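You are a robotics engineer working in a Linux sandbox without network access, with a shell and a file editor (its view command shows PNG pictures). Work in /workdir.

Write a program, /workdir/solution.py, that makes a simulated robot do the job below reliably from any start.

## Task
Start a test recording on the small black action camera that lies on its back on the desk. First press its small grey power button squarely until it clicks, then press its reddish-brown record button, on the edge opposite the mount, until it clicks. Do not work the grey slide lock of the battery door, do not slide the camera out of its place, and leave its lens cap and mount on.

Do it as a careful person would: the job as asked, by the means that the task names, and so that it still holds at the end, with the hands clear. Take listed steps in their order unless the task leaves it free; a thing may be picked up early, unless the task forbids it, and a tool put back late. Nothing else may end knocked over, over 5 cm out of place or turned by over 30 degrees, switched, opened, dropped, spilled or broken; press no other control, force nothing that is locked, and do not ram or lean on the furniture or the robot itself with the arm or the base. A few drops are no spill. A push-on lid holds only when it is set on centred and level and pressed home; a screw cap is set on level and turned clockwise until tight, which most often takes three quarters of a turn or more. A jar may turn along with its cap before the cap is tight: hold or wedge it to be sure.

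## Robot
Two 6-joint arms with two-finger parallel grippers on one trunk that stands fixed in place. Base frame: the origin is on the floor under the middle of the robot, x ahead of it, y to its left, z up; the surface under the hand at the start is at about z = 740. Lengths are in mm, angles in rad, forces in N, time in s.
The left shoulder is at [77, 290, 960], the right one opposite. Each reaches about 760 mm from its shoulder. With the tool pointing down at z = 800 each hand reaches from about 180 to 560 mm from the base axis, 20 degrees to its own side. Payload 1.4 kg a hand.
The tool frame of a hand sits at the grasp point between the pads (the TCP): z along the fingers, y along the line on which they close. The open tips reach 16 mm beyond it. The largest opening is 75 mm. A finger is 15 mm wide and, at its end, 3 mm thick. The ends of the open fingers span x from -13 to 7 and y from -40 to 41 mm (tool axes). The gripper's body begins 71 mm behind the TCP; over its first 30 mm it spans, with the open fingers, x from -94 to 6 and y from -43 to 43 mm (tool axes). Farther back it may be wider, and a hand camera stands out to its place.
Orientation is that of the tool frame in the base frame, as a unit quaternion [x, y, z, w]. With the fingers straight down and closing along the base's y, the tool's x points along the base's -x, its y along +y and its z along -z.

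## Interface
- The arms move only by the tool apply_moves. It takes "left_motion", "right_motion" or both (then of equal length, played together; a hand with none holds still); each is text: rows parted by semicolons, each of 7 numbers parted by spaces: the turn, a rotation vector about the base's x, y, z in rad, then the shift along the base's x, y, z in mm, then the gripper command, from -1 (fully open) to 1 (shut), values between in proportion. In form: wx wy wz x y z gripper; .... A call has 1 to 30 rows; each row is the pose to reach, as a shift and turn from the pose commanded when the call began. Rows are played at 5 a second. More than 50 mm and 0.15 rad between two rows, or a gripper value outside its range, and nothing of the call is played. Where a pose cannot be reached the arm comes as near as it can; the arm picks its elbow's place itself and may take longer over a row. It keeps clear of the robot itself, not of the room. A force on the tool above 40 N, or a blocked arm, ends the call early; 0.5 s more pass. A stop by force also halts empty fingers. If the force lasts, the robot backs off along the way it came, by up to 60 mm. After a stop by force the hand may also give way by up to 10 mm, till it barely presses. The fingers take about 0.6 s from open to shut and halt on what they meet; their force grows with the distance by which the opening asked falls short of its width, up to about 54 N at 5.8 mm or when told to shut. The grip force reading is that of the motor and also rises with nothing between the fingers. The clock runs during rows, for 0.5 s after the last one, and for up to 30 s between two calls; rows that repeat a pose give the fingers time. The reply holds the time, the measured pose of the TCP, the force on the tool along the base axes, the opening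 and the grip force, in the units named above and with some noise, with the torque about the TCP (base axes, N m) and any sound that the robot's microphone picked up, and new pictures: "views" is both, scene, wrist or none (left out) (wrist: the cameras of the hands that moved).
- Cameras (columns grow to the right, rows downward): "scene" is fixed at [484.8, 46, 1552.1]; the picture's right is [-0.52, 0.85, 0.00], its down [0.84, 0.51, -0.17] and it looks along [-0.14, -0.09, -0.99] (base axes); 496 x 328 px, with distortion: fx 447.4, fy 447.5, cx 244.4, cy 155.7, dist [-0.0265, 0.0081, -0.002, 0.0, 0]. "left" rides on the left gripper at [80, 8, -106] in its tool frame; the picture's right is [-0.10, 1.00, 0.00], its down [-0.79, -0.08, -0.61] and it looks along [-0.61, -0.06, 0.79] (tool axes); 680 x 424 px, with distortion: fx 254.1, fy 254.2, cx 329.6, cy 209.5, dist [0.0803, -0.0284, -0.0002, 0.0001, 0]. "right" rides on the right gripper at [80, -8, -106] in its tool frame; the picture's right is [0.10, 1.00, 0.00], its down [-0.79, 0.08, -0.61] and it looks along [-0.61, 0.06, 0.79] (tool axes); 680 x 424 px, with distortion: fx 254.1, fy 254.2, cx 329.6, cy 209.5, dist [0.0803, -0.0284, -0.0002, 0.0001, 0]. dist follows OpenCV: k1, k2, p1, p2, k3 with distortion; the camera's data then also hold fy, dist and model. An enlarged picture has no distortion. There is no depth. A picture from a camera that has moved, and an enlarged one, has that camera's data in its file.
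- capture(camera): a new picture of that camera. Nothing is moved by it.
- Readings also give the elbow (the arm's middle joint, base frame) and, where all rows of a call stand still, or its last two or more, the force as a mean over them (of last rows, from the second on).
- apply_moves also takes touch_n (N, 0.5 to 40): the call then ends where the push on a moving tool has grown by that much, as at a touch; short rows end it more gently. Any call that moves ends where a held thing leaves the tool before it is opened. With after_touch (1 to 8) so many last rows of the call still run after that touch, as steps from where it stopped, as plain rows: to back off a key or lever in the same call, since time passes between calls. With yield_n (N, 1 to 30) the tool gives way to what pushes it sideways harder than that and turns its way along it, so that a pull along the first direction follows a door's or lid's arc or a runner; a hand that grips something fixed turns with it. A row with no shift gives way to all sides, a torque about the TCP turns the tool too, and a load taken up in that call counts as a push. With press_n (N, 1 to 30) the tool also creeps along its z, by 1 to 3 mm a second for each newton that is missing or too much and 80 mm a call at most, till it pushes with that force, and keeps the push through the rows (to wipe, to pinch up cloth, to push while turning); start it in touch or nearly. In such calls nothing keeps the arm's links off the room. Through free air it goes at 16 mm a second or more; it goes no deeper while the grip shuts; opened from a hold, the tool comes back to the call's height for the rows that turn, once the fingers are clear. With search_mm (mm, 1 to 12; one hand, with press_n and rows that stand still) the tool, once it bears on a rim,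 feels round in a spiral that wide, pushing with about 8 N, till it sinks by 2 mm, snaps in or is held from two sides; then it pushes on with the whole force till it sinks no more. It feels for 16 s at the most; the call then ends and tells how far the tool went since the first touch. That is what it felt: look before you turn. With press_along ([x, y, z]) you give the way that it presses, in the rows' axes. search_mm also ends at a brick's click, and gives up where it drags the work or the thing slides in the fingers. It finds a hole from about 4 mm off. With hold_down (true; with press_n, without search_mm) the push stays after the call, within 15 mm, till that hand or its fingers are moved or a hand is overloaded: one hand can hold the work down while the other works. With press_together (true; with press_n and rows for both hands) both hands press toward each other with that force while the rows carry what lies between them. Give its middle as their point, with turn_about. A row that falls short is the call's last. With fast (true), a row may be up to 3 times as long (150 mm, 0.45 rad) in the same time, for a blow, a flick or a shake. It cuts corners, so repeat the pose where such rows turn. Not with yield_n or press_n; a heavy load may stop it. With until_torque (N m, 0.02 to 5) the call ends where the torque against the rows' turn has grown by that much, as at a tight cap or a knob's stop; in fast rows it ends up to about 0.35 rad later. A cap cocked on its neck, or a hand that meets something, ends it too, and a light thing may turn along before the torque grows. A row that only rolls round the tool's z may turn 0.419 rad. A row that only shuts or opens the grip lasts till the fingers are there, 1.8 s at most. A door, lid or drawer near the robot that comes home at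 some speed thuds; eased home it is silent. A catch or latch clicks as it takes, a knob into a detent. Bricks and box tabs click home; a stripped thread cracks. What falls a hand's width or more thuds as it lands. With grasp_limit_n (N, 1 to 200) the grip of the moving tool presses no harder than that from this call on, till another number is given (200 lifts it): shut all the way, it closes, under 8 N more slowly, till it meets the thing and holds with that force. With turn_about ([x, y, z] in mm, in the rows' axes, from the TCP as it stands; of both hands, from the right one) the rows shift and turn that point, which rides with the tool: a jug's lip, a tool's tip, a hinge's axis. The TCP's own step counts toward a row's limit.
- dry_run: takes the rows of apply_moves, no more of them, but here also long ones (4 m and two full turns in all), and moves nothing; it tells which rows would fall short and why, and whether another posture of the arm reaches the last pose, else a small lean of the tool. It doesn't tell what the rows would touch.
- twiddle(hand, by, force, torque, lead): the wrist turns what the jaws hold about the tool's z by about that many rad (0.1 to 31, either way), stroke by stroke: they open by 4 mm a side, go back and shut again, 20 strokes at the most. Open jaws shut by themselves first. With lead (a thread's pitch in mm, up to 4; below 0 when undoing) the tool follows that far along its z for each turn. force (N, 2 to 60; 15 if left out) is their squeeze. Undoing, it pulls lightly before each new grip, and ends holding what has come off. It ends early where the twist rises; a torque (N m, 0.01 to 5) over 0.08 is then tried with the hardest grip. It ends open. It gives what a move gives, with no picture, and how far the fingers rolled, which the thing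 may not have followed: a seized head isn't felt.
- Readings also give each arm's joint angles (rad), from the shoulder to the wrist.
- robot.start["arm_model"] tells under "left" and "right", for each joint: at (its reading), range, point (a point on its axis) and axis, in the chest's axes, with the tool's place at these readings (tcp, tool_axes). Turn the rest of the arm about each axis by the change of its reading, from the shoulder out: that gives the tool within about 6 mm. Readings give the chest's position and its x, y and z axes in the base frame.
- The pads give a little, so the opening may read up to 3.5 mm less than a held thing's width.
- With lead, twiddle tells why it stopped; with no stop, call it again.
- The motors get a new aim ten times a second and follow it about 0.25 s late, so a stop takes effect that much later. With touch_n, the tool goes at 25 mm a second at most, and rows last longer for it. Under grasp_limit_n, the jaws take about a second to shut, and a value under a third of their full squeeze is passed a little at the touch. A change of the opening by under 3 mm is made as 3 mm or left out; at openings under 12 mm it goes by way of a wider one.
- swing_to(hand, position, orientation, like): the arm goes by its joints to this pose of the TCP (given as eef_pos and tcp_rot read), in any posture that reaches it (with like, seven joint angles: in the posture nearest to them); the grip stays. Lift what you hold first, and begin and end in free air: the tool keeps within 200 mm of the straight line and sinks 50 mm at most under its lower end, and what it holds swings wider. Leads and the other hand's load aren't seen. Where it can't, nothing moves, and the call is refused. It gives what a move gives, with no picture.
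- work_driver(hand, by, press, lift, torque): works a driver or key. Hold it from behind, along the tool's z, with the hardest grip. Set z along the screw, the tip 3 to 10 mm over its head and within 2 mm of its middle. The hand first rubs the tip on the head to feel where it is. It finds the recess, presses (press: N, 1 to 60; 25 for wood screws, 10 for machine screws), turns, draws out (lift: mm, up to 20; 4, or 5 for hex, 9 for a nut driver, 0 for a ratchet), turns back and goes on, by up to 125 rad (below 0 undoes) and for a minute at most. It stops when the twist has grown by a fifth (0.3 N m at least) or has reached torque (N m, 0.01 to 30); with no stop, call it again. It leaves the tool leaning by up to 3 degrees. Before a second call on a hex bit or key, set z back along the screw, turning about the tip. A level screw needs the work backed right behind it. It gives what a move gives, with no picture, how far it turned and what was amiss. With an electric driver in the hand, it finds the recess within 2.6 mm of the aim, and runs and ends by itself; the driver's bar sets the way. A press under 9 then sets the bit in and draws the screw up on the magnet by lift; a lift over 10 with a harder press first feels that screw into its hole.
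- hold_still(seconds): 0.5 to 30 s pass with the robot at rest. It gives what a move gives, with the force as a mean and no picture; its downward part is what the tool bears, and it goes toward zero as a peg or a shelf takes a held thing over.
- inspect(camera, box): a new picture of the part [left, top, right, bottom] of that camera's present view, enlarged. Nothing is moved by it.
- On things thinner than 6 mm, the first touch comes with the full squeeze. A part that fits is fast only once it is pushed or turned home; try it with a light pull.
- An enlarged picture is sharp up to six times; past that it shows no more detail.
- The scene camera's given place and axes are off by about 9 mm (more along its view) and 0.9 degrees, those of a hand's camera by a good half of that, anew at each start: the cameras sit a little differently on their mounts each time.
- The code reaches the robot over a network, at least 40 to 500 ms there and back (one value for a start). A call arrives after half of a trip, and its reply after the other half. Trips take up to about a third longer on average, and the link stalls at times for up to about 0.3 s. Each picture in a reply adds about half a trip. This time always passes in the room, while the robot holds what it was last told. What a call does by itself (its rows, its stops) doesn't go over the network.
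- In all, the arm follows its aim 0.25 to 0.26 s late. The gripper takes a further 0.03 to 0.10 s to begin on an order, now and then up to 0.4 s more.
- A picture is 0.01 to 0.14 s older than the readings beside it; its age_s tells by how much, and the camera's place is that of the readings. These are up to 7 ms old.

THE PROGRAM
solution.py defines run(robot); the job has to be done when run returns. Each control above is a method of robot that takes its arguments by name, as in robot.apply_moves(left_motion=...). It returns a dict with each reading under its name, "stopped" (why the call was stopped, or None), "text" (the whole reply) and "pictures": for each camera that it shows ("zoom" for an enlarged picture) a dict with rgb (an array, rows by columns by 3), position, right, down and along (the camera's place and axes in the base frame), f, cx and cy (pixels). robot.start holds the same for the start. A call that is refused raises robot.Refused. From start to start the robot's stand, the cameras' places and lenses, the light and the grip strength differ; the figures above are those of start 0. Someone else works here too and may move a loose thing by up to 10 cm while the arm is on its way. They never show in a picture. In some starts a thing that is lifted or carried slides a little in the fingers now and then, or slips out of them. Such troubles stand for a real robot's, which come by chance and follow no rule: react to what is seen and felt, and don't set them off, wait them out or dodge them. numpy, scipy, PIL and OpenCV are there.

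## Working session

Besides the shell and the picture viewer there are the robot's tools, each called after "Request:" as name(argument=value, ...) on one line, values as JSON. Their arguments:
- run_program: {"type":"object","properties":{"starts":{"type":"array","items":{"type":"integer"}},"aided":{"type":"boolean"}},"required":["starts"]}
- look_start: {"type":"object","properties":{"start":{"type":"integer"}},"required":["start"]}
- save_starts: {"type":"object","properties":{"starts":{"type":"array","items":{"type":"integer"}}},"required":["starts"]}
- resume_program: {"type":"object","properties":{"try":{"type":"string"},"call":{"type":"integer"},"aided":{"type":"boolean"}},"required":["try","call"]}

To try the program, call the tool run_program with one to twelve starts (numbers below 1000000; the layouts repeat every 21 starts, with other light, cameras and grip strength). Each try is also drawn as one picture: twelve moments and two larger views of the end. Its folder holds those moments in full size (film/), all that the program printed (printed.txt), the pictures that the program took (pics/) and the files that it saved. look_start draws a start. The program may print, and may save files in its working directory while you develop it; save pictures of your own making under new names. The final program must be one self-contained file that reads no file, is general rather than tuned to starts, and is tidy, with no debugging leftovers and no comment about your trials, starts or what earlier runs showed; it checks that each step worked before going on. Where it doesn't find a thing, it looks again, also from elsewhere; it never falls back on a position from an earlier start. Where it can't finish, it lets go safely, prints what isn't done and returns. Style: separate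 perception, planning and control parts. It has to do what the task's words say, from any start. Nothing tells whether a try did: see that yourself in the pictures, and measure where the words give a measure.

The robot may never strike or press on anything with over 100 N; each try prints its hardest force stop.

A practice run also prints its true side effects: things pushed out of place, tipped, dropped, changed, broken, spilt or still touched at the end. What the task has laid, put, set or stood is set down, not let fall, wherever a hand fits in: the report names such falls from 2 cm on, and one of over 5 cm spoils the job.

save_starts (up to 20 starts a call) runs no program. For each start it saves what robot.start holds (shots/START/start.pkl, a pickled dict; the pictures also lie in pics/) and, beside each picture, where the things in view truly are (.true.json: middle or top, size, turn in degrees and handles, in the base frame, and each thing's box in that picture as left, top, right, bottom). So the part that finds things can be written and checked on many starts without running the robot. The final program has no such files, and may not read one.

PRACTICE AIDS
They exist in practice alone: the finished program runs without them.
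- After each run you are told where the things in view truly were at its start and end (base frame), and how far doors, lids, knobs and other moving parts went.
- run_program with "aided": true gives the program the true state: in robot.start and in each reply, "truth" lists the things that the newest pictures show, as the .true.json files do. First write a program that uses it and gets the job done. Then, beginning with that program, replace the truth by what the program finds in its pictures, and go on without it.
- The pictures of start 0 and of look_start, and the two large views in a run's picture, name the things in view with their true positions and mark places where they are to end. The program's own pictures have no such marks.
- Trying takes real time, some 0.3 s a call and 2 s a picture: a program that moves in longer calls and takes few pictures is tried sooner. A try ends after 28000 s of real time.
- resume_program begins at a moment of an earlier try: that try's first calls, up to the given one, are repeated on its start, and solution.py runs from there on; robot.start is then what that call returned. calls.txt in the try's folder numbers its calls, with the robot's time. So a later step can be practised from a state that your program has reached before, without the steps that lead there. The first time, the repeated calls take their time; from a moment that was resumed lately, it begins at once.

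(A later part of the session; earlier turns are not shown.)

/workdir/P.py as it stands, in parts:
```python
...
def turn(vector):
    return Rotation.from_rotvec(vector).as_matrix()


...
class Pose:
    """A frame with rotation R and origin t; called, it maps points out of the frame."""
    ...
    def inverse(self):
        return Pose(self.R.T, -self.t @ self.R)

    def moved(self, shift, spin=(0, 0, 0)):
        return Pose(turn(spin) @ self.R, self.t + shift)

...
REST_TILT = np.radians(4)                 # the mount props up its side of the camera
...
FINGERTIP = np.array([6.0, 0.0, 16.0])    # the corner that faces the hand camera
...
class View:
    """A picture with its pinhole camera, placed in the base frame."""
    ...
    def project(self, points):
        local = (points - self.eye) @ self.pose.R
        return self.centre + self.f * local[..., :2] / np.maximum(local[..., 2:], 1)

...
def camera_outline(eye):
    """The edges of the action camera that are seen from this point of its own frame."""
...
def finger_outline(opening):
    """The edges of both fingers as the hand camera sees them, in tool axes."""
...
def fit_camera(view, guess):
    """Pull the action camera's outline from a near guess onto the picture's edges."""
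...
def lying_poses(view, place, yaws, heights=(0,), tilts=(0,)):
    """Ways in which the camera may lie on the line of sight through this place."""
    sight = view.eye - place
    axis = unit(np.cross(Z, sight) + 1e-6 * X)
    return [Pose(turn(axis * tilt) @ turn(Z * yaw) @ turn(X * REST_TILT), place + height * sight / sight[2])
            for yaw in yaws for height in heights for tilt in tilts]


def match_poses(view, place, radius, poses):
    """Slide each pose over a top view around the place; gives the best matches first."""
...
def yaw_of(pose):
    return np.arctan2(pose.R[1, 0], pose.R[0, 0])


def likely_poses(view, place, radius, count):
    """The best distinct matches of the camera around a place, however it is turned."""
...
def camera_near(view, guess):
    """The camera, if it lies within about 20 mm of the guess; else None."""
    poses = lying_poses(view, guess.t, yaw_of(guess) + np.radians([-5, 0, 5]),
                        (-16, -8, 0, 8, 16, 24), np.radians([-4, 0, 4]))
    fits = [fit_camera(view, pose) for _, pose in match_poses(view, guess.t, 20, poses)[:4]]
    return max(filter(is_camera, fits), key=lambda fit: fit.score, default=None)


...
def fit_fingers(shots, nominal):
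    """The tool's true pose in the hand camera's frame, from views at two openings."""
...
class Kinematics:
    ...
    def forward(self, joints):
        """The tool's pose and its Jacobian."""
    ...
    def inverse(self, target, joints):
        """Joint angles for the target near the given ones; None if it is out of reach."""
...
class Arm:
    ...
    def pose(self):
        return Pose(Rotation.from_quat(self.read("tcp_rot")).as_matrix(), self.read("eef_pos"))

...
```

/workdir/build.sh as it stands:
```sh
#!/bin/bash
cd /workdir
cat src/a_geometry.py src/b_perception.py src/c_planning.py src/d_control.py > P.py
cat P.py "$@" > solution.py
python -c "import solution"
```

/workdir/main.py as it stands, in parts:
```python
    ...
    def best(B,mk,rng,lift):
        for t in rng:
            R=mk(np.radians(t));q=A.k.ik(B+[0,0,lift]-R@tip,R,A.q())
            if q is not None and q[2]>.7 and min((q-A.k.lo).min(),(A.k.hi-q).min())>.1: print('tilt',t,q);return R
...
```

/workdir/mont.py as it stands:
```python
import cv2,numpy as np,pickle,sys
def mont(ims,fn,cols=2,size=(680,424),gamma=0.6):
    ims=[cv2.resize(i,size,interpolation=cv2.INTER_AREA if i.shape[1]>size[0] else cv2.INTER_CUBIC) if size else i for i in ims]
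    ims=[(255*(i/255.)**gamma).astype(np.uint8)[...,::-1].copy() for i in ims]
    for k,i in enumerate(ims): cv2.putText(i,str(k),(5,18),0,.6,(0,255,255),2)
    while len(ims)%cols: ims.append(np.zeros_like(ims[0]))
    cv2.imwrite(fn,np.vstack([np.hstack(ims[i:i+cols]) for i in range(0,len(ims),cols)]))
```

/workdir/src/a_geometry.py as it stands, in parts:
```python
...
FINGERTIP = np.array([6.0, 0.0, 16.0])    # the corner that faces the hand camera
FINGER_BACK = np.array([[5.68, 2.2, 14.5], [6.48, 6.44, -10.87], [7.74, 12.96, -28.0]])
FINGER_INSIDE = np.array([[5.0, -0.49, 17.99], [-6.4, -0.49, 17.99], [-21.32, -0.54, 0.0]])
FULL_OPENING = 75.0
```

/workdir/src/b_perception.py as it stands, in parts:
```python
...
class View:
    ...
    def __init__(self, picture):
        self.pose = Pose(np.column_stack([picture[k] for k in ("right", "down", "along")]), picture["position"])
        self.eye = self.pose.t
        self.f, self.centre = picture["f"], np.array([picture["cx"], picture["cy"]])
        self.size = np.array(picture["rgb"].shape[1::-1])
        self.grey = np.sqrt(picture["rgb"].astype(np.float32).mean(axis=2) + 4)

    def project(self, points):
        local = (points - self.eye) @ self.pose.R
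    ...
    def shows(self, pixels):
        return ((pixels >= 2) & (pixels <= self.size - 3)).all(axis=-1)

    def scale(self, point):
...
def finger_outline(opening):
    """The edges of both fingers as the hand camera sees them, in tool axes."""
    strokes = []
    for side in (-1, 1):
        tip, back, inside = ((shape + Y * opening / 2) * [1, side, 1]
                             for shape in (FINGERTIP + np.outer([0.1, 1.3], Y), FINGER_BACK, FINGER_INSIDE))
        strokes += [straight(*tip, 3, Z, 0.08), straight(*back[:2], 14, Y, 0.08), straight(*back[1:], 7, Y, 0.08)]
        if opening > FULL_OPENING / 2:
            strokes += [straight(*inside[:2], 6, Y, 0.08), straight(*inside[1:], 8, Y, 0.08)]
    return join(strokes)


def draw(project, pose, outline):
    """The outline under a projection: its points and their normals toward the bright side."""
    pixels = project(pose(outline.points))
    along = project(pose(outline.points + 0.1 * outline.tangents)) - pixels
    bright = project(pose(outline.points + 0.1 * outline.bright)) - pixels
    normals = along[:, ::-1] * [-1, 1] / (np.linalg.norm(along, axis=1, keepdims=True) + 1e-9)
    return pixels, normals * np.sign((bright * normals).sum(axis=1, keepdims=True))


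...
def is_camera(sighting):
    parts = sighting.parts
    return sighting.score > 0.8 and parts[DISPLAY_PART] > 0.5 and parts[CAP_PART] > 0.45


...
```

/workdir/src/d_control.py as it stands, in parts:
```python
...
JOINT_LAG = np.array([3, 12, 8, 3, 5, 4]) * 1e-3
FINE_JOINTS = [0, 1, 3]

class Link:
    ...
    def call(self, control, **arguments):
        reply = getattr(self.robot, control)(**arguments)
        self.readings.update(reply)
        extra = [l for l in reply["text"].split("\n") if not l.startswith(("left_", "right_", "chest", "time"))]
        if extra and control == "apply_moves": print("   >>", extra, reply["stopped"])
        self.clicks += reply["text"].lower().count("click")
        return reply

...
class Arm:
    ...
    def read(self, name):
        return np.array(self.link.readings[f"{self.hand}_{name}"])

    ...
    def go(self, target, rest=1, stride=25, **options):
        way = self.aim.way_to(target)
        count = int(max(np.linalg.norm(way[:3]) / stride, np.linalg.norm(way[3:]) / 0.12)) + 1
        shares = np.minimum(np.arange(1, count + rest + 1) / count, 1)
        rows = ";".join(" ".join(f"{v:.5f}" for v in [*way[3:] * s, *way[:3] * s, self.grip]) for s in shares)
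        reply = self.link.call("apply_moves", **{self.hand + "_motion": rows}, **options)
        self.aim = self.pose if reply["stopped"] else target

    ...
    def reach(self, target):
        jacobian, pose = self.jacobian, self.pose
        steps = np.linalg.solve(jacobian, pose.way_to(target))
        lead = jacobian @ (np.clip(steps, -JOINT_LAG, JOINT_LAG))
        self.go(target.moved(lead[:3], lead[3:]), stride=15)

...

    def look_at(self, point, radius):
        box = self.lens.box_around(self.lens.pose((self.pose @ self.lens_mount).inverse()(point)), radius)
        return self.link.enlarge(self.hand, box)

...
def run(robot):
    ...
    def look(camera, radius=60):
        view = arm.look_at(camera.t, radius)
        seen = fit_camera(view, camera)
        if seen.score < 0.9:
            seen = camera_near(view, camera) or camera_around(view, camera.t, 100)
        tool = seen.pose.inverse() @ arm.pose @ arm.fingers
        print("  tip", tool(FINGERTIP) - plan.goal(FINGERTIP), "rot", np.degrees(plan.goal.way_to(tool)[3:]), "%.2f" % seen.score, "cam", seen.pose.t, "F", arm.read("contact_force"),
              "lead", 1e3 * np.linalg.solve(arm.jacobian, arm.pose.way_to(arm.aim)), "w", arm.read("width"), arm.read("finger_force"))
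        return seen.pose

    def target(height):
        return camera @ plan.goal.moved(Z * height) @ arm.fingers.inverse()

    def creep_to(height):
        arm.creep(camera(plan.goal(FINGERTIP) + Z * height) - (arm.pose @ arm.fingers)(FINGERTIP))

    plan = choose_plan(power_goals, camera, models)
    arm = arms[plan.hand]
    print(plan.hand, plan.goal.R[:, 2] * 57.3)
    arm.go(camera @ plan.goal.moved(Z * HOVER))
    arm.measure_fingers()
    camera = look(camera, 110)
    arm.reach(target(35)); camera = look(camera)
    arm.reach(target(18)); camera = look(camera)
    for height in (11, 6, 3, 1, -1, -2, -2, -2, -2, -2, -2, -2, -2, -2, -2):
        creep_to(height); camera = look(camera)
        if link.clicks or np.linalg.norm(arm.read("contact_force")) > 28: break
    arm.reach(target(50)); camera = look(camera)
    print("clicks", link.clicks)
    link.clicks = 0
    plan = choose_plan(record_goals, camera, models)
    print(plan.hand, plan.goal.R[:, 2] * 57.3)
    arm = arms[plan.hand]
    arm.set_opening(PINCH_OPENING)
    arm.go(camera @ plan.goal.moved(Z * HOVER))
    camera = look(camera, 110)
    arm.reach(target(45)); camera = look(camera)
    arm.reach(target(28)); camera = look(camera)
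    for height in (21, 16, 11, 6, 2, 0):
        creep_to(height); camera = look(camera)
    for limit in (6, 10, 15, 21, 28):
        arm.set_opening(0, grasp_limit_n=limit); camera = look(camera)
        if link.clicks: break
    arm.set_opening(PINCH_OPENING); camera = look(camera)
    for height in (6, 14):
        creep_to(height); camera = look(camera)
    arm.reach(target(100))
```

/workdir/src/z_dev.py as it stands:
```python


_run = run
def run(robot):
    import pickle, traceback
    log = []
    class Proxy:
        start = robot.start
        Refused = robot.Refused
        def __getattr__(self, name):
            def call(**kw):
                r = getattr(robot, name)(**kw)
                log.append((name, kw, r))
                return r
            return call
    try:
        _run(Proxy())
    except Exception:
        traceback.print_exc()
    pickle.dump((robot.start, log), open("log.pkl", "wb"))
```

```bash
cd /workdir && head -20 runs/008_start0/printed.txt; cat > show.py <<'EOF'
import sys,pickle
from mont import *
st,log=pickle.load(open(sys.argv[1]+'/log.pkl','rb'))
ims=[r['pictures']['zoom']['rgb'] for n,k,r in log if n=='inspect']
idx=[int(a) for a in sys.argv[2:]] or range(len(ims))
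print(len(ims))
mont([ims[i] for i in idx],'pics/z.png',cols=2 if len(idx)<=6 else 4,size=(680,424) if len(idx)<=6 else (400,250))
EOF
python show.py runs/008_start0; python - <<'EOF'
import pickle
st,log=pickle.load(open('/workdir/runs/008_start0/log.pkl','rb'))
for n,k,r in log:
    if 'click' in r['text']: print(r['text'],list(r))
print([r for n,k,r in log if n=='inspect'][0]['text'])
print(list([r for n,k,r in log if n=='inspect'][0]))
EOF
```

```text
   >> ["left joints allow a turn about the tool's z of: [2.094, -2.094]"] None
   >> ["right joints allow a turn about the tool's z of: [2.094, -2.094]"] None
left [  6.5   1.1 -56.9]
   >> ["left joints allow a turn about the tool's z of: [0.349, -0.349]"] None
   >> ["left joints allow a turn about the tool's z of: [0.349, -0.349]"] None
   >> ["left joints allow a turn about the tool's z of: [0.349, -0.349]"] None
fingers 0.9910714285714286 [-0.3 -1.2 -5.8] 0.0
  tip [-18.4   3.9  54. ] rot [-0.8  5.5 -2.2] 0.96 cam [515.9  26.7 774.4] F [-5.7  3.3 -0.6] lead [-1.4  0.9  9.6 -4.9  1.6 -0.3] w 0.0 41.3
   >> ["left joints allow a turn about the tool's z of: [0.349, -0.175]"] None
  tip [ 3.3  3.3 27.8] rot [ 0.8  1.  -0.2] 0.98 cam [510.6  23.5 774.9] F [ 5.3 -1.4 -1.3] lead [  2.6 -35.6  32.7 -20.2   3.8   8.3] w 0.0 41.4
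   >> ["left joints allow a turn about the tool's z of: [0.524, -0.175]"] None
  tip [ 3.5  0.7 14.8] rot [ 0.4  0.3 -0.1] 0.99 cam [506.3  21.6 774.5] F [ 7.2 -3.4 -0.3] lead [  0.4 -30.5  32.  -17.8  -5.4   4.2] w 0.0 41.6
   >> ["left joints allow a turn about the tool's z of: [0.524, -0.175]"] None
  tip [-2.1  0.6 10.8] rot [ 0.8  1.5 -0.3] 0.98 cam [506.1  22.2 773.1] F [-10.8   7.8   1.2] lead [ 3.6 10.1  1.3 -4.9  0.   2. ] w 0.0 41.5
   >> ["left joints allow a turn about the tool's z of: [0.524, -0.175]"] None
  tip [ 0.4 -0.8  6.5] rot [ 0.7  1.1 -0.3] 0.96 cam [506.9  23.2 773.4] F [-2.3  1.6  0.4] lead [-1.9 10.1  7.7 -7.9 -0.7  0.3] w 0.0 41.8
   >> ["left joints allow a turn about the tool's z of: [0.524, -0.175]"] None
  tip [ 0.3 -0.9  4.2] rot [ 0.8  1.2 -0.3] 0.93 cam [507.2  24.3 773.1] F [-5.8  2.7  1.5] lead [-2.  14.3  1.3 -6.4  0.2  1.5] w 0.0 41.8
   >> ["left joints allow a turn about the tool's z of: [0.524, -0.175]"] None
  tip [-0.3 -0.9  3.9] rot [ 0.9  1.3 -0.3] 0.95 cam [508.   24.9 773. ] F [-6.4  4.   1.6] lead [ -3.8  18.4   3.6 -10.8  -0.5   0.7] w 0.0 41.5
15
time: 23.7
left_eef_pos: [529.5, 37.3, 790.1]
left_tcp_rot: [-0.58, 0.808, -0.007, 0.102]
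left_contact_force: [-8.2, 5.0, 4.0]
left_torque: [0.05, 0.05, -0.04]
left_width: 0.0
left_finger_force: 41.5
left_joint angles: [0.485, 1.115, 0.0, 0.864, 1.056, 1.745, 1.721]
left_elbow: [287.9, 180.0, 1076.0]
right_eef_pos: [299.9, -298.4, 980.7]
right_tcp_rot: [0.0, 1.0, -0.005, -0.001]
right_contact_force: [2.9, 1.0, 1.1]
right_torque: [-0.05, 0.04, -0.05]
right_width: 74.9
right_finger_force: 0.1
right_joint angles: [0.012, 0.045, 0.0, 1.777, 1.321, 1.581, 0.012]
right_elbow: [92.0, -300.0, 1223.9]
left joints allow a turn about the tool's z of: [0.524, -0.175]
chest position: [-0.1, -0.1, 959.9]
chest axes: [[1.0, 0.0, 0.0001], [0.0, 1.0, 0.0], [-0.0001, 0.0, 1.0]]
heard: click ['stopped', 'text', 'time', 'left_eef_pos', 'left_tcp_rot', 'left_contact_force', 'left_torque', 'left_width', 'left_finger_force', 'left_joint angles', 'left_elbow', 'right_eef_pos', 'right_tcp_rot', 'right_contact_force', 'right_torque', 'right_width', 'right_finger_force', 'right_joint angles', 'right_elbow', "left joints allow a turn about the tool's z of", 'chest position', 'chest axes', 'heard', 'pictures']
1.83 times; it has an f, cx and cy of its own
['stopped', 'text', '1.83 times; it has an f, cx and cy of its own', 'pictures']
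```

View /workdir/pics/z.png

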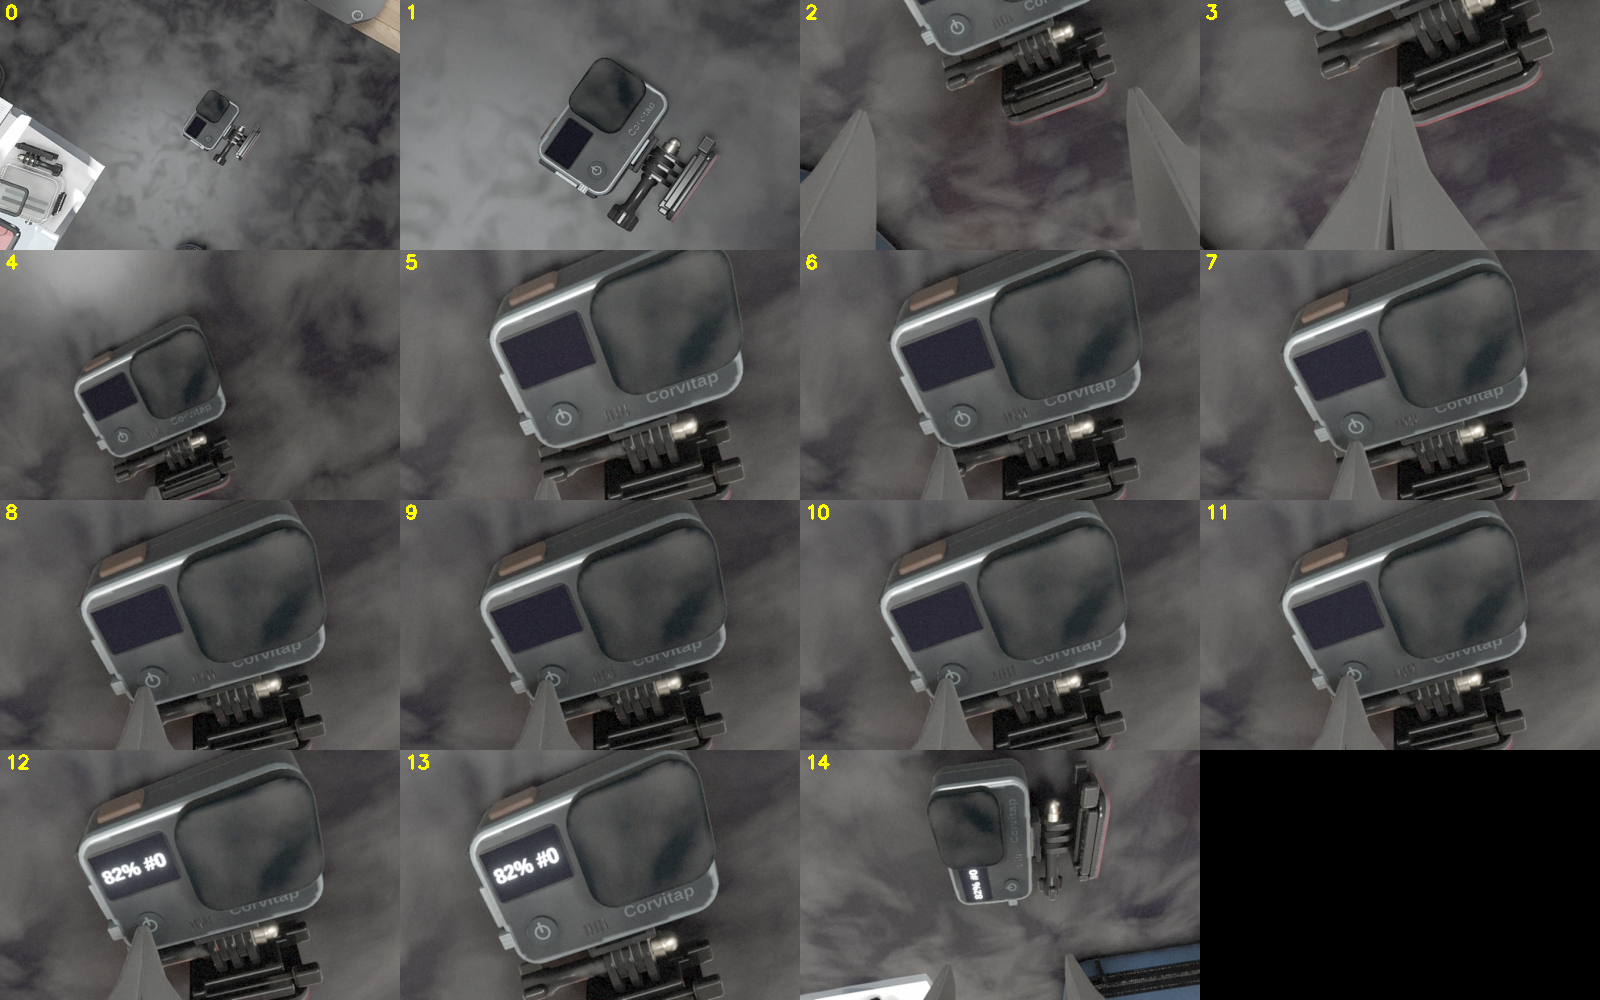

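```bash
cd /workdir && cat > dv.py <<'EOF'
from P import *
import pickle,sys
from mont import mont
np.set_printoptions(suppress=True,linewidth=200,precision=2)
def load(d):
    st,log=pickle.load(open(d+'/log.pkl','rb'));rd=dict(st);out=[]
    for n,k,r in log:
        rd={**rd,**r}
        if n=='inspect': out.append(dict(cam=k['camera'],pic=r['pictures']['zoom'],rd=rd))
    return st,log,out
def rpose(rd,h='left'): return Pose(Rotation.from_quat(rd[h+'_tcp_rot']).as_matrix(),rd[h+'_eef_pos'])
def over(pic,items,k=1,gamma=.6):
    v=View(pic);im=(255*(pic['rgb']/255.)**gamma).astype(np.uint8);im=cv2.resize(im,None,fx=k,fy=k,interpolation=cv2.INTER_CUBIC)
    for P,c in items:
        for p in v.project(P): cv2.circle(im,tuple(int(x) for x in np.round(((p+.5)*k-.5)*16)),20,c,-1,cv2.LINE_AA,4)
    return im
def cam_pts(v,pose): return pose(camera_outline(pose.inverse()(v.eye)).points)
EOF
cat > t5.py <<'EOF'
from dv import *
st,log,S=load('runs/008_start0')
v=View(S[14]['pic'])
g=Pose(turn(Z*-.05)@turn(X*REST_TILT),[511.6,22.9,775.4])
for sc,p in likely_poses(v,g.t,100,3):
    poses = lying_poses(v, p.t, yaw_of(p) + np.radians([-5, 0, 5]),(-16, -8, 0, 8, 16, 24), np.radians([-4, 0, 4]))
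    fits=[fit_camera(v, pose) for _, pose in match_poses(v, p.t, 20, poses)[:4]]
    print(sc,p.t,yaw_of(p),[(round(f.score,2),np.array(f.parts)) for f in fits])
    if sc>.4: best=max(fits,key=lambda f:f.score)
ims=[over(S[14]['pic'],[(cam_pts(v,best.pose),(0,255,0))],2)[:500,300:1100]]
nom=View(S[2]['pic']).pose.inverse()@rpose(S[2]['rd'])
F=fit_fingers([(View(S[2]['pic']),75),(View(S[3]['pic']),0)],nom).pose
cam=Pose(turn(Z*-.05)@turn(X*REST_TILT),[507.2,24.3,773.1])
for i in (8,9,12):
    v=View(S[i]['pic']);cam=camera_near(v,cam).pose;T=v.pose@F
    im=over(S[i]['pic'],[(cam_pts(v,cam),(0,255,0)),(T(finger_outline(0).points),(255,0,0))],3)
    ims.append(im[700:1200,400:1200]);print((cam.inverse()@T)(FINGERTIP),cam.inverse()(v.eye))
mont(ims,'pics/z.png',size=None,gamma=1)
EOF
python t5.py
```

```text
0.5375051 [514.93  15.4  775.4 ] 0.0 [(np.float64(0.86), array([0.44, 0.9 , 1.  , 1.  , 1.  ])), (np.float64(0.86), array([0.44, 0.9 , 1.  , 1.  , 1.  ])), (np.float64(0.86), array([0.44, 0.9 , 1.  , 1.  , 1.  ])), (np.float64(0.86), array([0.44, 0.9 , 1.  , 1.  , 1.  ]))]
0.2802075 [509.1   16.23 775.4 ] 3.036872898470133 [(np.float64(0.43), array([0.06, 0.  , 0.71, 0.67, 0.54])), (np.float64(0.4), array([0.06, 0.  , 0.65, 0.65, 0.5 ])), (np.float64(0.36), array([0.17, 0.  , 0.58, 0.64, 0.15])), (np.float64(0.39), array([0.19, 0.05, 0.62, 0.66, 0.15]))]
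0.24528757 [525.77   6.23 775.4 ] 1.4660765716752369 [(np.float64(0.27), array([0.43, 0.15, 0.24, 0.29, 0.  ])), (np.float64(0.27), array([0.44, 0.1 , 0.24, 0.29, 0.  ])), (np.float64(0.22), array([0.46, 0.1 , 0.16, 0.17, 0.  ])), (np.float64(0.27), array([0.43, 0.1 , 0.24, 0.29, 0.  ]))]
[22.19  7.6   8.59] [-19.2  -64.64 118.24]
[21.69  7.62  6.03] [-19.56 -64.9  115.54]
[21.7   7.67  5.03] [-20.62 -65.52 113.68]
```

View /workdir/pics/z.png

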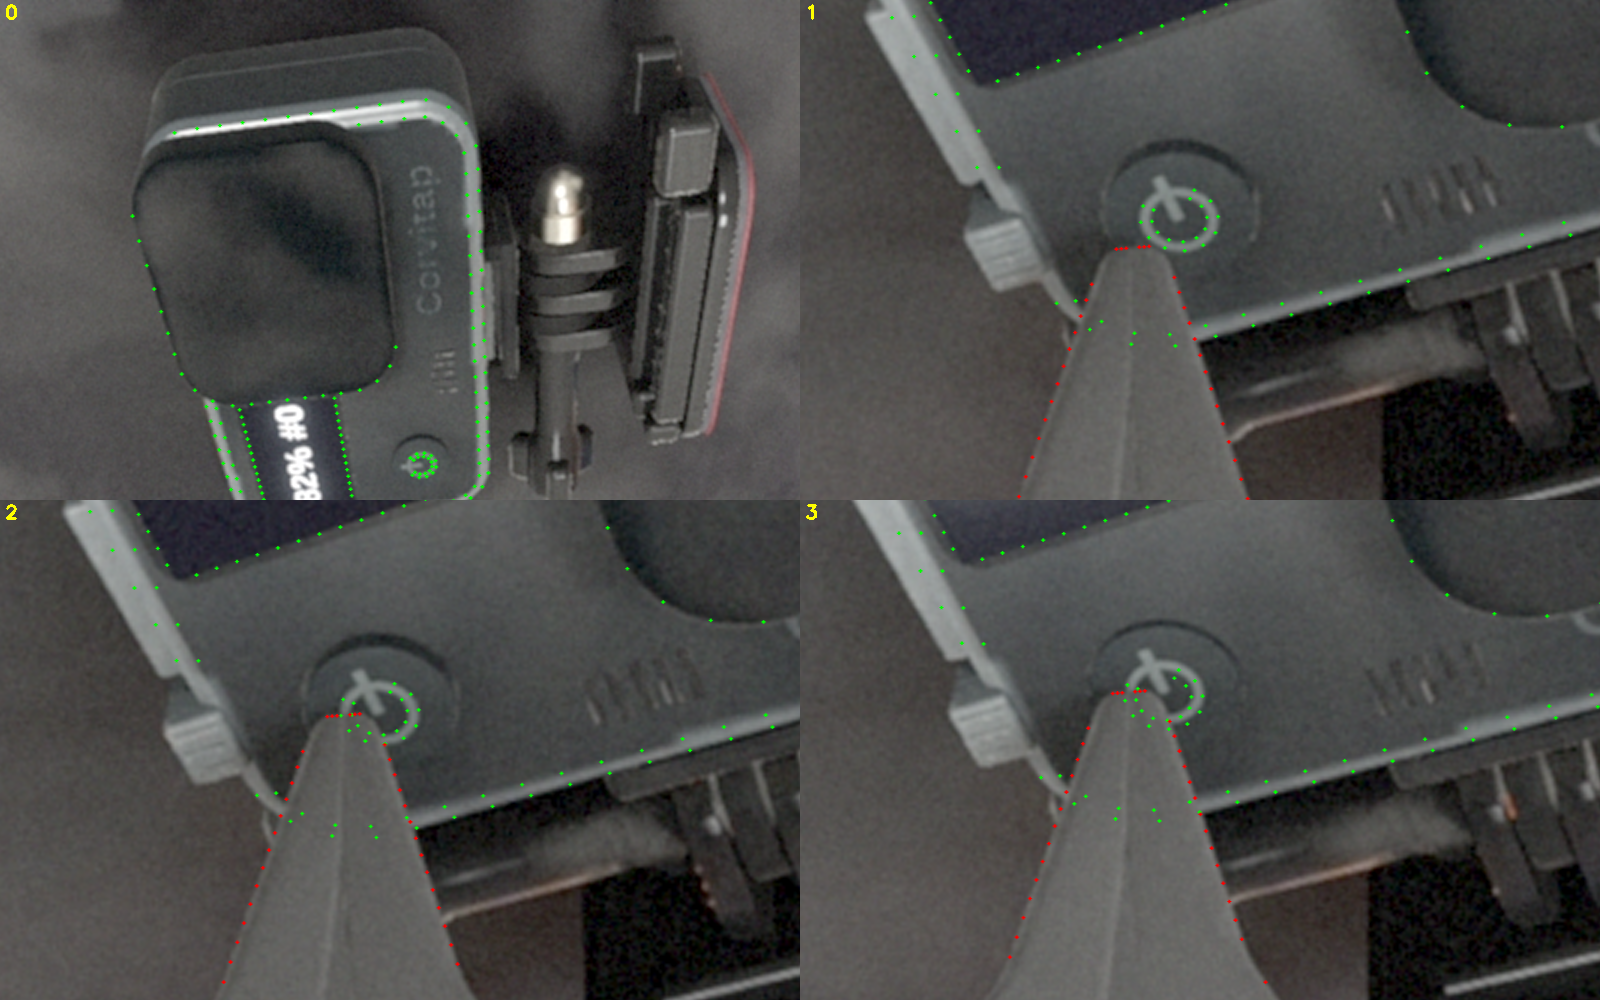

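```bash
cd /workdir && cat > jt.py <<'EOF'
from dv import *
np.set_printoptions(precision=0)
st,log,S=load(sys.argv[1])
chest=Pose(np.transpose(st["chest axes"]), st["chest position"]);K=Kinematics(st['arm_model']['left'],chest)
aim=rpose(st);prev=None
for n,k,r in log:
    if n!='apply_moves' or 'left_motion' not in k: continue
    rows=k['left_motion'].split(';');row=np.array(rows[-1].split(),float);aim=aim.moved(row[3:6],row[:3])
    q=np.array(r['left_joint angles'])[K.free];qc=K.inverse(aim,q);qm=K.inverse(rpose(r),q)
    if prev is not None and qc is not None: print(len(rows),'lead0',1e3*(qc-prev),'moved',1e3*(qm-prev),'lead1',1e3*(qc-qm),'q-qm',1e3*(q-qm),'q4',round(q[2],2),'F',np.array(r['left_contact_force']),r.get('heard',''),r['stopped'] or '')
    prev=qm
EOF
python jt.py runs/008_start0
```

```text
16 lead0 [  476.  1050. -1070.   -10.   122.  1685.] moved [  478.  1053. -1090.    -3.   122.  1688.] lead1 [-2. -2. 20. -7. -0. -3.] q-qm [-1. -2.  5. -3. -1. -3.] q4 0.7 F [ 4. -2.  1.]  
6 lead0 [-2. -2. 20. -7. -0. -3.] moved [-0. -5. 12. -9. -1. -2.] lead1 [-2.  3.  8.  1.  1. -1.] q-qm [-0.  3. -7.  6. -0. -1.] q4 0.7 F [ 2. -0.  1.]  
6 lead0 [-2.  3.  8.  2.  1. -1.] moved [-1.  2. -1.  6. -1. -0.] lead1 [-1.  1.  9. -5.  2. -0.] q-qm [ 0.  3. -5.  3.  0. -0.] q4 0.7 F [-6.  3. -1.]  
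3 lead0 [  11.  -30.  119. -175.   62.   38.] moved [   8.    5.   88. -156.   58.   30.] lead1 [  3. -35.  31. -19.   4.   8.] q-qm [-1. -1.  3. -2.  0.  2.] q4 0.79 F [ 5. -1. -1.]  
3 lead0 [   8.  -48.  122. -103.   -9.   11.] moved [  8. -18.  91. -86.  -4.   7.] lead1 [  0. -30.  31. -17.  -5.   4.] q-qm [ 1. -0.  0. -1. -1. -0.] q4 0.88 F [ 7. -3. -0.]  
4 lead0 [ 6. 20.  2.  8. -2.  1.] moved [ 3. 10.  0. 13. -2. -1.] lead1 [ 4. 10.  1. -5.  0.  2.] q-qm [ 0.  2. -3.  0.  1.  1.] q4 0.88 F [-11.   8.   1.]  
2 lead0 [ -5.  23.  -0. -20.   0.   1.] moved [ -3.  12.  -7. -12.   1.   1.] lead1 [-2. 11.  7. -8. -1.  0.] q-qm [ 1. -1. -1. -1. -0. -0.] q4 0.87 F [-2.  2.  0.]  
2 lead0 [-5. 20.  1. -9. -1.  0.] moved [-3.  5.  1. -3. -1. -1.] lead1 [-2. 15.  1. -6.  0.  1.] q-qm [ 0.  1. -1.  1.  1.  1.] q4 0.87 F [-6.  3.  2.]  
2 lead0 [-5. 21.  0. -8.  0.  1.] moved [-1.  2. -2.  2.  1.  1.] lead1 [ -4.  19.   2. -10.  -1.   1.] q-qm [-1. -1. -1.  0. -2.  0.] q4 0.87 F [-6.  4.  2.]  
2 lead0 [ -6.  30.  -0. -16.  -0.   1.] moved [-1.  3. -3.  1. -2.  2.] lead1 [ -5.  26.   3. -17.   1.  -1.] q-qm [ 1.  0.  2. -2. -2. -2.] q4 0.87 F [-7.  3.  3.]  
2 lead0 [ -8.  38.  -2. -23.   1.  -1.] moved [-2.  2. -1. -5. -2. -2.] lead1 [ -6.  36.  -0. -18.   3.   1.] q-qm [ 1.  1. -4.  1. -2.  1.] q4 0.86 F [-8.  5.  4.] click 
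6 lead0 [  1. -71. -78. 119. -20.  -6.] moved [  1. -71. -42. 103. -16.  -4.] lead1 [ -0.   1. -36.  16.  -4.  -1.] q-qm [ 1.  1. -2.  1.  2.  1.] q4 0.82 F [-2.  2. -3.]  
6 lead0 [ -0.   1. -36.  16.  -4.  -1.] moved [  1.   0. -10.   8.  -1.   4.] lead1 [ -1.   1. -26.   8.  -3.  -5.] q-qm [-2.  1. -1.  0. -2. -3.] q4 0.82 F [-2.  1. -1.]  
12 lead0 [  109.    -3.   -53.  -164.   118. -1216.] moved [  104.    20.   -70.  -149.   117. -1208.] lead1 [  5. -23.  17. -14.   1.  -8.] q-qm [-0.  2. -2.  2.  0. -0.] q4 0.74 F [ 7. -5. -0.]  
```

```bash
cd /workdir && cat > kp.py <<'EOF'
from dv import *
A=[]
for s in (3,4,5,7,8,9):
    m,log,H,O,Ro=pickle.load(open(f'runs/007_start{s}/log.pkl','rb'))
    K=Kinematics(m['left'],Pose(np.eye(3),[0,0,960]));L=[];T=[]
    for h in H:
        qm=K.inverse(Pose(h['R'],h['p']),h['q']);qc=K.inverse(Pose(h['cR'],h['cp']),h['q'])
        if qc is None or qm is None: continue
        J=K.forward(qm)[1];tau=J[:3].T@h['f']/1e3+J[3:].T@h['tq']
        L.append(qc-qm);T.append(tau)
    L=np.array(L);T=np.array(T)
    print(s,len(L),*[np.polyfit(L[:,j],T[:,j],1) for j in range(6)],np.array([np.corrcoef(L[:,j],T[:,j])[0,1] for j in range(6)]))
    print('     lead range',1e3*L.min(0).round(3),1e3*L.max(0).round(3))
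EOF
python kp.py
```

```text
3 28 [-6.66 -0.04] [1.75 0.03] [-42.25  -0.2 ] [28.45 -0.16] [-5.45  0.02] [-10.35   0.03] [-0.06  0.03 -0.28  0.16 -0.25 -0.2 ]
     lead range [ -2. -24. -19. -15.  -6.  -9.] [ 6. 18. 16. 15.  6.  7.]
4 29 [-7.02  0.02] [18.06  0.08] [-41.56   0.01] [35.2   0.01] [-1.95 -0.  ] [-31.    -0.05] [-0.05  0.31 -0.35  0.25 -0.07 -0.54]
     lead range [ -4. -25. -21. -25.  -7.  -7.] [ 6. 19. 25. 20. 10.  8.]
5 35 [-6.03 -0.08] [19.83  0.1 ] [-117.45   -0.38] [100.72  -0.05] [-11.74   0.01] [-11.89  -0.02] [-0.03  0.26 -0.58  0.4  -0.34 -0.15]
     lead range [ -5. -21. -19.  -9. -10.  -6.] [ 3. 21. 10. 14.  7.  9.]
7 31 [-36.63  -0.09] [-6.58  0.05] [-23.84  -0.02] [15.37  0.05] [-9.64  0.02] [-3.93  0.02] [-0.35 -0.09 -0.2   0.1  -0.39 -0.07]
     lead range [ -4. -17. -22. -14.  -8.  -5.] [ 7. 16. 17. 13.  8. 10.]
8 32 [-40.01   0.09] [20.94  0.08] [-65.56  -0.36] [84.19 -0.16] [-4.68 -0.01] [-26.45  -0.01] [-0.24  0.36 -0.56  0.52 -0.18 -0.22]
     lead range [ -2. -24. -29. -16.  -9.  -3.] [ 7. 26. 25. 20. 12.  5.]
9 31 [-34.13  -0.13] [-0.44  0.14] [-31.02  -0.07] [43.93 -0.02] [-4.71  0.04] [-3.29 -0.02] [-0.26 -0.01 -0.2   0.21 -0.14 -0.08]
     lead range [ -4. -23. -25.  -9.  -5.  -8.] [ 6. 24. 15. 12. 10.  8.]
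```

```bash
cd /workdir && cat > kp2.py <<'EOF'
from dv import *
for s in (1,2):
    m,rec=pickle.load(open(f'runs/006_start{s}/rec.pkl','rb'))
    K=Kinematics(m['left'],Pose(np.eye(3),[0,0,960]));L=[];F=[]
    for h in rec:
        q=np.array(h['q'])[K.free]
        qm=K.inverse(Pose(h['R'],h['p']),q);qc=K.inverse(Pose(h['cR'],h['cp']),q)
        if qc is None or qm is None: continue
        J=K.forward(qm)[1];L.append(qc-q);F.append(h['f'])
    L=np.array(L);F=np.array(F);A=np.c_[L,np.ones(len(L))]
    W=np.linalg.lstsq(A,F,rcond=None)[0];print(len(L),'F per rad\n',W,(F-A@W).std(0),F.std(0))
    print('J\n',J[:3].T/1e3)
    print('tau per rad\n',W@J[:3]/1e3)
    print('corr\n',np.corrcoef(L.T))
EOF
python kp2.py
```

```text
140 F per rad
 [[ 184.67    8.88  -14.91]
 [-197.14  102.08   85.49]
 [ 342.02 -147.03   59.06]
 [  79.64  -18.81  -24.8 ]
 [ -76.78   60.97   -1.26]
 [  13.48   23.58    9.98]
 [   0.01   -0.13   -0.05]] [2.22 1.24 0.6 ] [4.74 2.47 1.21]
J
 [[-0.22 -0.48 -0.  ]
 [-0.15  0.07 -0.51]
 [-0.31  0.15 -0.32]
 [-0.2   0.1  -0.09]
 [ 0.06  0.15  0.02]
 [-0.   -0.04  0.  ]]
tau per rad
 [[ -44.85  -18.83  -50.38  -34.92   13.03   -0.98]
 [  -6.1    -7.26   48.89   42.12    4.35   -3.83]
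 [  -3.97  -91.16 -145.69  -89.14    0.6     5.4 ]
 [  -8.39   -0.4   -19.39  -15.65    1.84    0.57]
 [ -12.64   16.39   33.2    21.72    4.35   -2.43]
 [ -14.37   -5.35   -3.66   -1.26    4.65   -1.07]
 [   0.06    0.02   -0.01   -0.01   -0.02    0.01]]
corr
 [[ 1.   -0.09 -0.05 -0.07  0.73  0.36]
 [-0.09  1.   -0.44  0.38  0.1   0.04]
 [-0.05 -0.44  1.   -0.82 -0.08 -0.21]
 [-0.07  0.38 -0.82  1.    0.01  0.22]
 [ 0.73  0.1  -0.08  0.01  1.    0.11]
 [ 0.36  0.04 -0.21  0.22  0.11  1.  ]]
140 F per rad
 [[   6.21   95.19   36.1 ]
 [-182.    109.66   84.38]
 [ 249.52 -155.08   63.46]
 [ -59.5    29.81  -13.12]
 [  34.48   -1.34  -16.5 ]
 [  55.11  -15.83  -27.42]
 [  -1.82    1.14   -0.24]] [2.95 1.94 0.54] [5.4  3.38 1.13]
J
 [[-0.27 -0.49 -0.  ]
 [-0.14  0.09 -0.54]
 [-0.27  0.17 -0.32]
 [-0.19  0.12 -0.09]
 [ 0.08  0.15  0.02]
 [-0.   -0.04  0.  ]]
tau per rad
 [[ -47.94  -12.06    2.64    6.73   15.28   -4.17]
 [  -4.06  -10.59   40.93   40.02    4.2    -4.22]
 [   7.87  -81.85 -115.07  -71.85   -2.67    6.13]
 [   1.6    17.83   25.58   16.1    -0.38   -1.14]
 [  -8.68    3.94   -4.31   -5.24    2.06   -0.05]
 [  -7.21    5.7    -8.85   -9.9     1.26    0.51]
 [  -0.06    0.48    0.77    0.5     0.03   -0.04]]
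corr
 [[ 1.   -0.05 -0.12  0.01  0.76  0.47]
 [-0.05  1.   -0.58  0.44  0.09 -0.01]
 [-0.12 -0.58  1.   -0.84 -0.2  -0.22]
 [ 0.01  0.44 -0.84  1.    0.16  0.26]
 [ 0.76  0.09 -0.2   0.16  1.    0.36]
 [ 0.47 -0.01 -0.22  0.26  0.36  1.  ]]
```

```bash
cd /workdir && python - <<'EOF'
import numpy as np
k=1.036;A=np.array([6,0,16.])
for name,P in (('back',[[5.68, 2.2, 14.5], [6.48, 6.44, -10.87], [7.74, 12.96, -28.0]]),('in',[[5.0, -0.49, 17.99], [-6.4, -0.49, 17.99], [-21.32, -0.54, 0.0]])):
    print(name,np.round(A+k*(np.array(P)-A),2).tolist())
p='src/a_geometry.py';s=open(p).read()
s=s.replace('[[5.68, 2.2, 14.5], [6.48, 6.44, -10.87], [7.74, 12.96, -28.0]]','[[5.67, 2.28, 14.45], [6.5, 6.67, -11.84], [7.8, 13.43, -29.58]]')
s=s.replace('[[5.0, -0.49, 17.99], [-6.4, -0.49, 17.99], [-21.32, -0.54, 0.0]]','[[4.96, -0.51, 18.06], [-6.85, -0.51, 18.06], [-22.3, -0.56, -0.58]]')
s=s.replace('FULL_OPENING = 75.0\n','FULL_OPENING = 75.0\nSPREAD = 1.036                            # of the fingers\' blades, per mm of opening\n')
open(p,'w').write(s)
p='src/b_perception.py';s=open(p).read()
s=s.replace('(shape + Y * opening / 2)','(shape + Y * SPREAD * opening / 2)')
s=s.replace('''        self.grey = np.sqrt(picture["rgb"].astype(np.float32).mean(axis=2) + 4)
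''','''        self.grey = np.sqrt(picture["rgb"].astype(np.float32).mean(axis=2) + 4)
        self.clear = np.pad(np.ones(self.size[::-1] - 4, np.uint8), 2)
''')
s=s.replace('''        return ((pixels >= 2) & (pixels <= self.size - 3)).all(axis=-1)
''','''        cells = np.clip(np.round(pixels), 0, self.size - 1).astype(int)
        return self.clear[cells[..., 1], cells[..., 0]] > 0

    def ignore(self, points):
        """Leave out the part of the picture that these points span."""
        hull = cv2.convexHull(np.round(self.project(points)).astype(np.int32))
        cv2.fillConvexPoly(self.clear, hull, 0)
        cv2.polylines(self.clear, [hull], True, 0, 9)
''')
s=s.replace('''def draw(project''','''def finger_hulls(opening):
    corners = np.vstack([FINGERTIP, FINGER_BACK, FINGER_BACK * [1, 0, 1], FINGER_INSIDE])
    return [(corners + Y * SPREAD * opening / 2) * [1, side, 1] for side in (-1, 1)]


def draw(project''')
s=s.replace('''    return sighting.score > 0.8 and parts[DISPLAY_PART] > 0.5 and parts[CAP_PART] > 0.45''','''    return sighting.score > 0.75 and parts[CAP_PART] > 0.6 and parts[SYMBOL_PART] + parts[DISPLAY_PART] > 0.9''')
open(p,'w').write(s)
p='src/d_control.py';s=open(p).read()
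s=s.replace('''not l.startswith(("left_", "right_", "chest", "time"))''','''not l.startswith(("left", "right", "chest", "time"))''')
s=s.replace('''        view = arm.look_at(camera.t, radius)
''','''        view = arm.look_at(camera.t, radius)
        for hull in finger_hulls(arm.read("width")):
            view.ignore((arm.pose @ arm.fingers)(hull))
''')
s=s.replace('''    def look_at(self''','''    def push(self, force, base):
        jacobian, pose = self.jacobian, self.pose
        at_tip = jacobian[:3] + np.cross(jacobian[3:].T, pose.R @ FINGERTIP).T
        way = jacobian @ (base + at_tip.T @ force / STIFFNESS)
        self.go(pose.moved(way[:3], way[3:]), stride=5)

    def look_at(self''')
s=s.replace('FINE_JOINTS =','STIFFNESS = np.array([80, 80, 80, 20, 15, 15]) * 1e3\nFINE_JOINTS =')
s=s.replace('''    arm.reach(target(35)); camera = look(camera)
    arm.reach(target(18)); camera = look(camera)
    for height in (11, 6, 3, 1, -1, -2, -2, -2, -2, -2, -2, -2, -2, -2, -2):
        creep_to(height); camera = look(camera)
        if link.clicks or np.linalg.norm(arm.read("contact_force")) > 28: break
''','''    arm.reach(target(40)); camera = look(camera)
    arm.reach(target(25)); camera = look(camera)
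    for height in (15, 8, 4, 1.5, 0):
        creep_to(height); camera = look(camera)
    for force in (1, 2, 3, 4, 5.5, 7, 9, 12, 15):
        if link.clicks or np.linalg.norm(arm.read("contact_force")) > 28: break
        print(" force", force)
        arm.push(-force * camera.R[:, 2], np.array([0, 0.012, 0, 0, 0, 0])); camera = look(camera)
    creep_to(8); camera = look(camera)
''')
s=s.replace('''    arm.reach(target(45)); camera = look(camera)
    arm.reach(target(28)); camera = look(camera)
    for height in (21, 16, 11, 6, 2, 0):''','''    arm.reach(target(55)); camera = look(camera)
    arm.reach(target(40)); camera = look(camera)
    for height in (28, 20, 15, 10, 5, 0):''')
s=s.replace('''    arm.reach(target(100))
''','''    arm.reach(target(60)); camera = look(camera)
    arm.reach(target(120))
''')
open(p,'w').write(s)
EOF
./build.sh src/z_dev.py
```

```text
back [[5.67, 2.28, 14.45], [6.5, 6.67, -11.84], [7.8, 13.43, -29.58]]
in [[4.96, -0.51, 18.06], [-6.85, -0.51, 18.06], [-22.3, -0.56, -0.58]]
```

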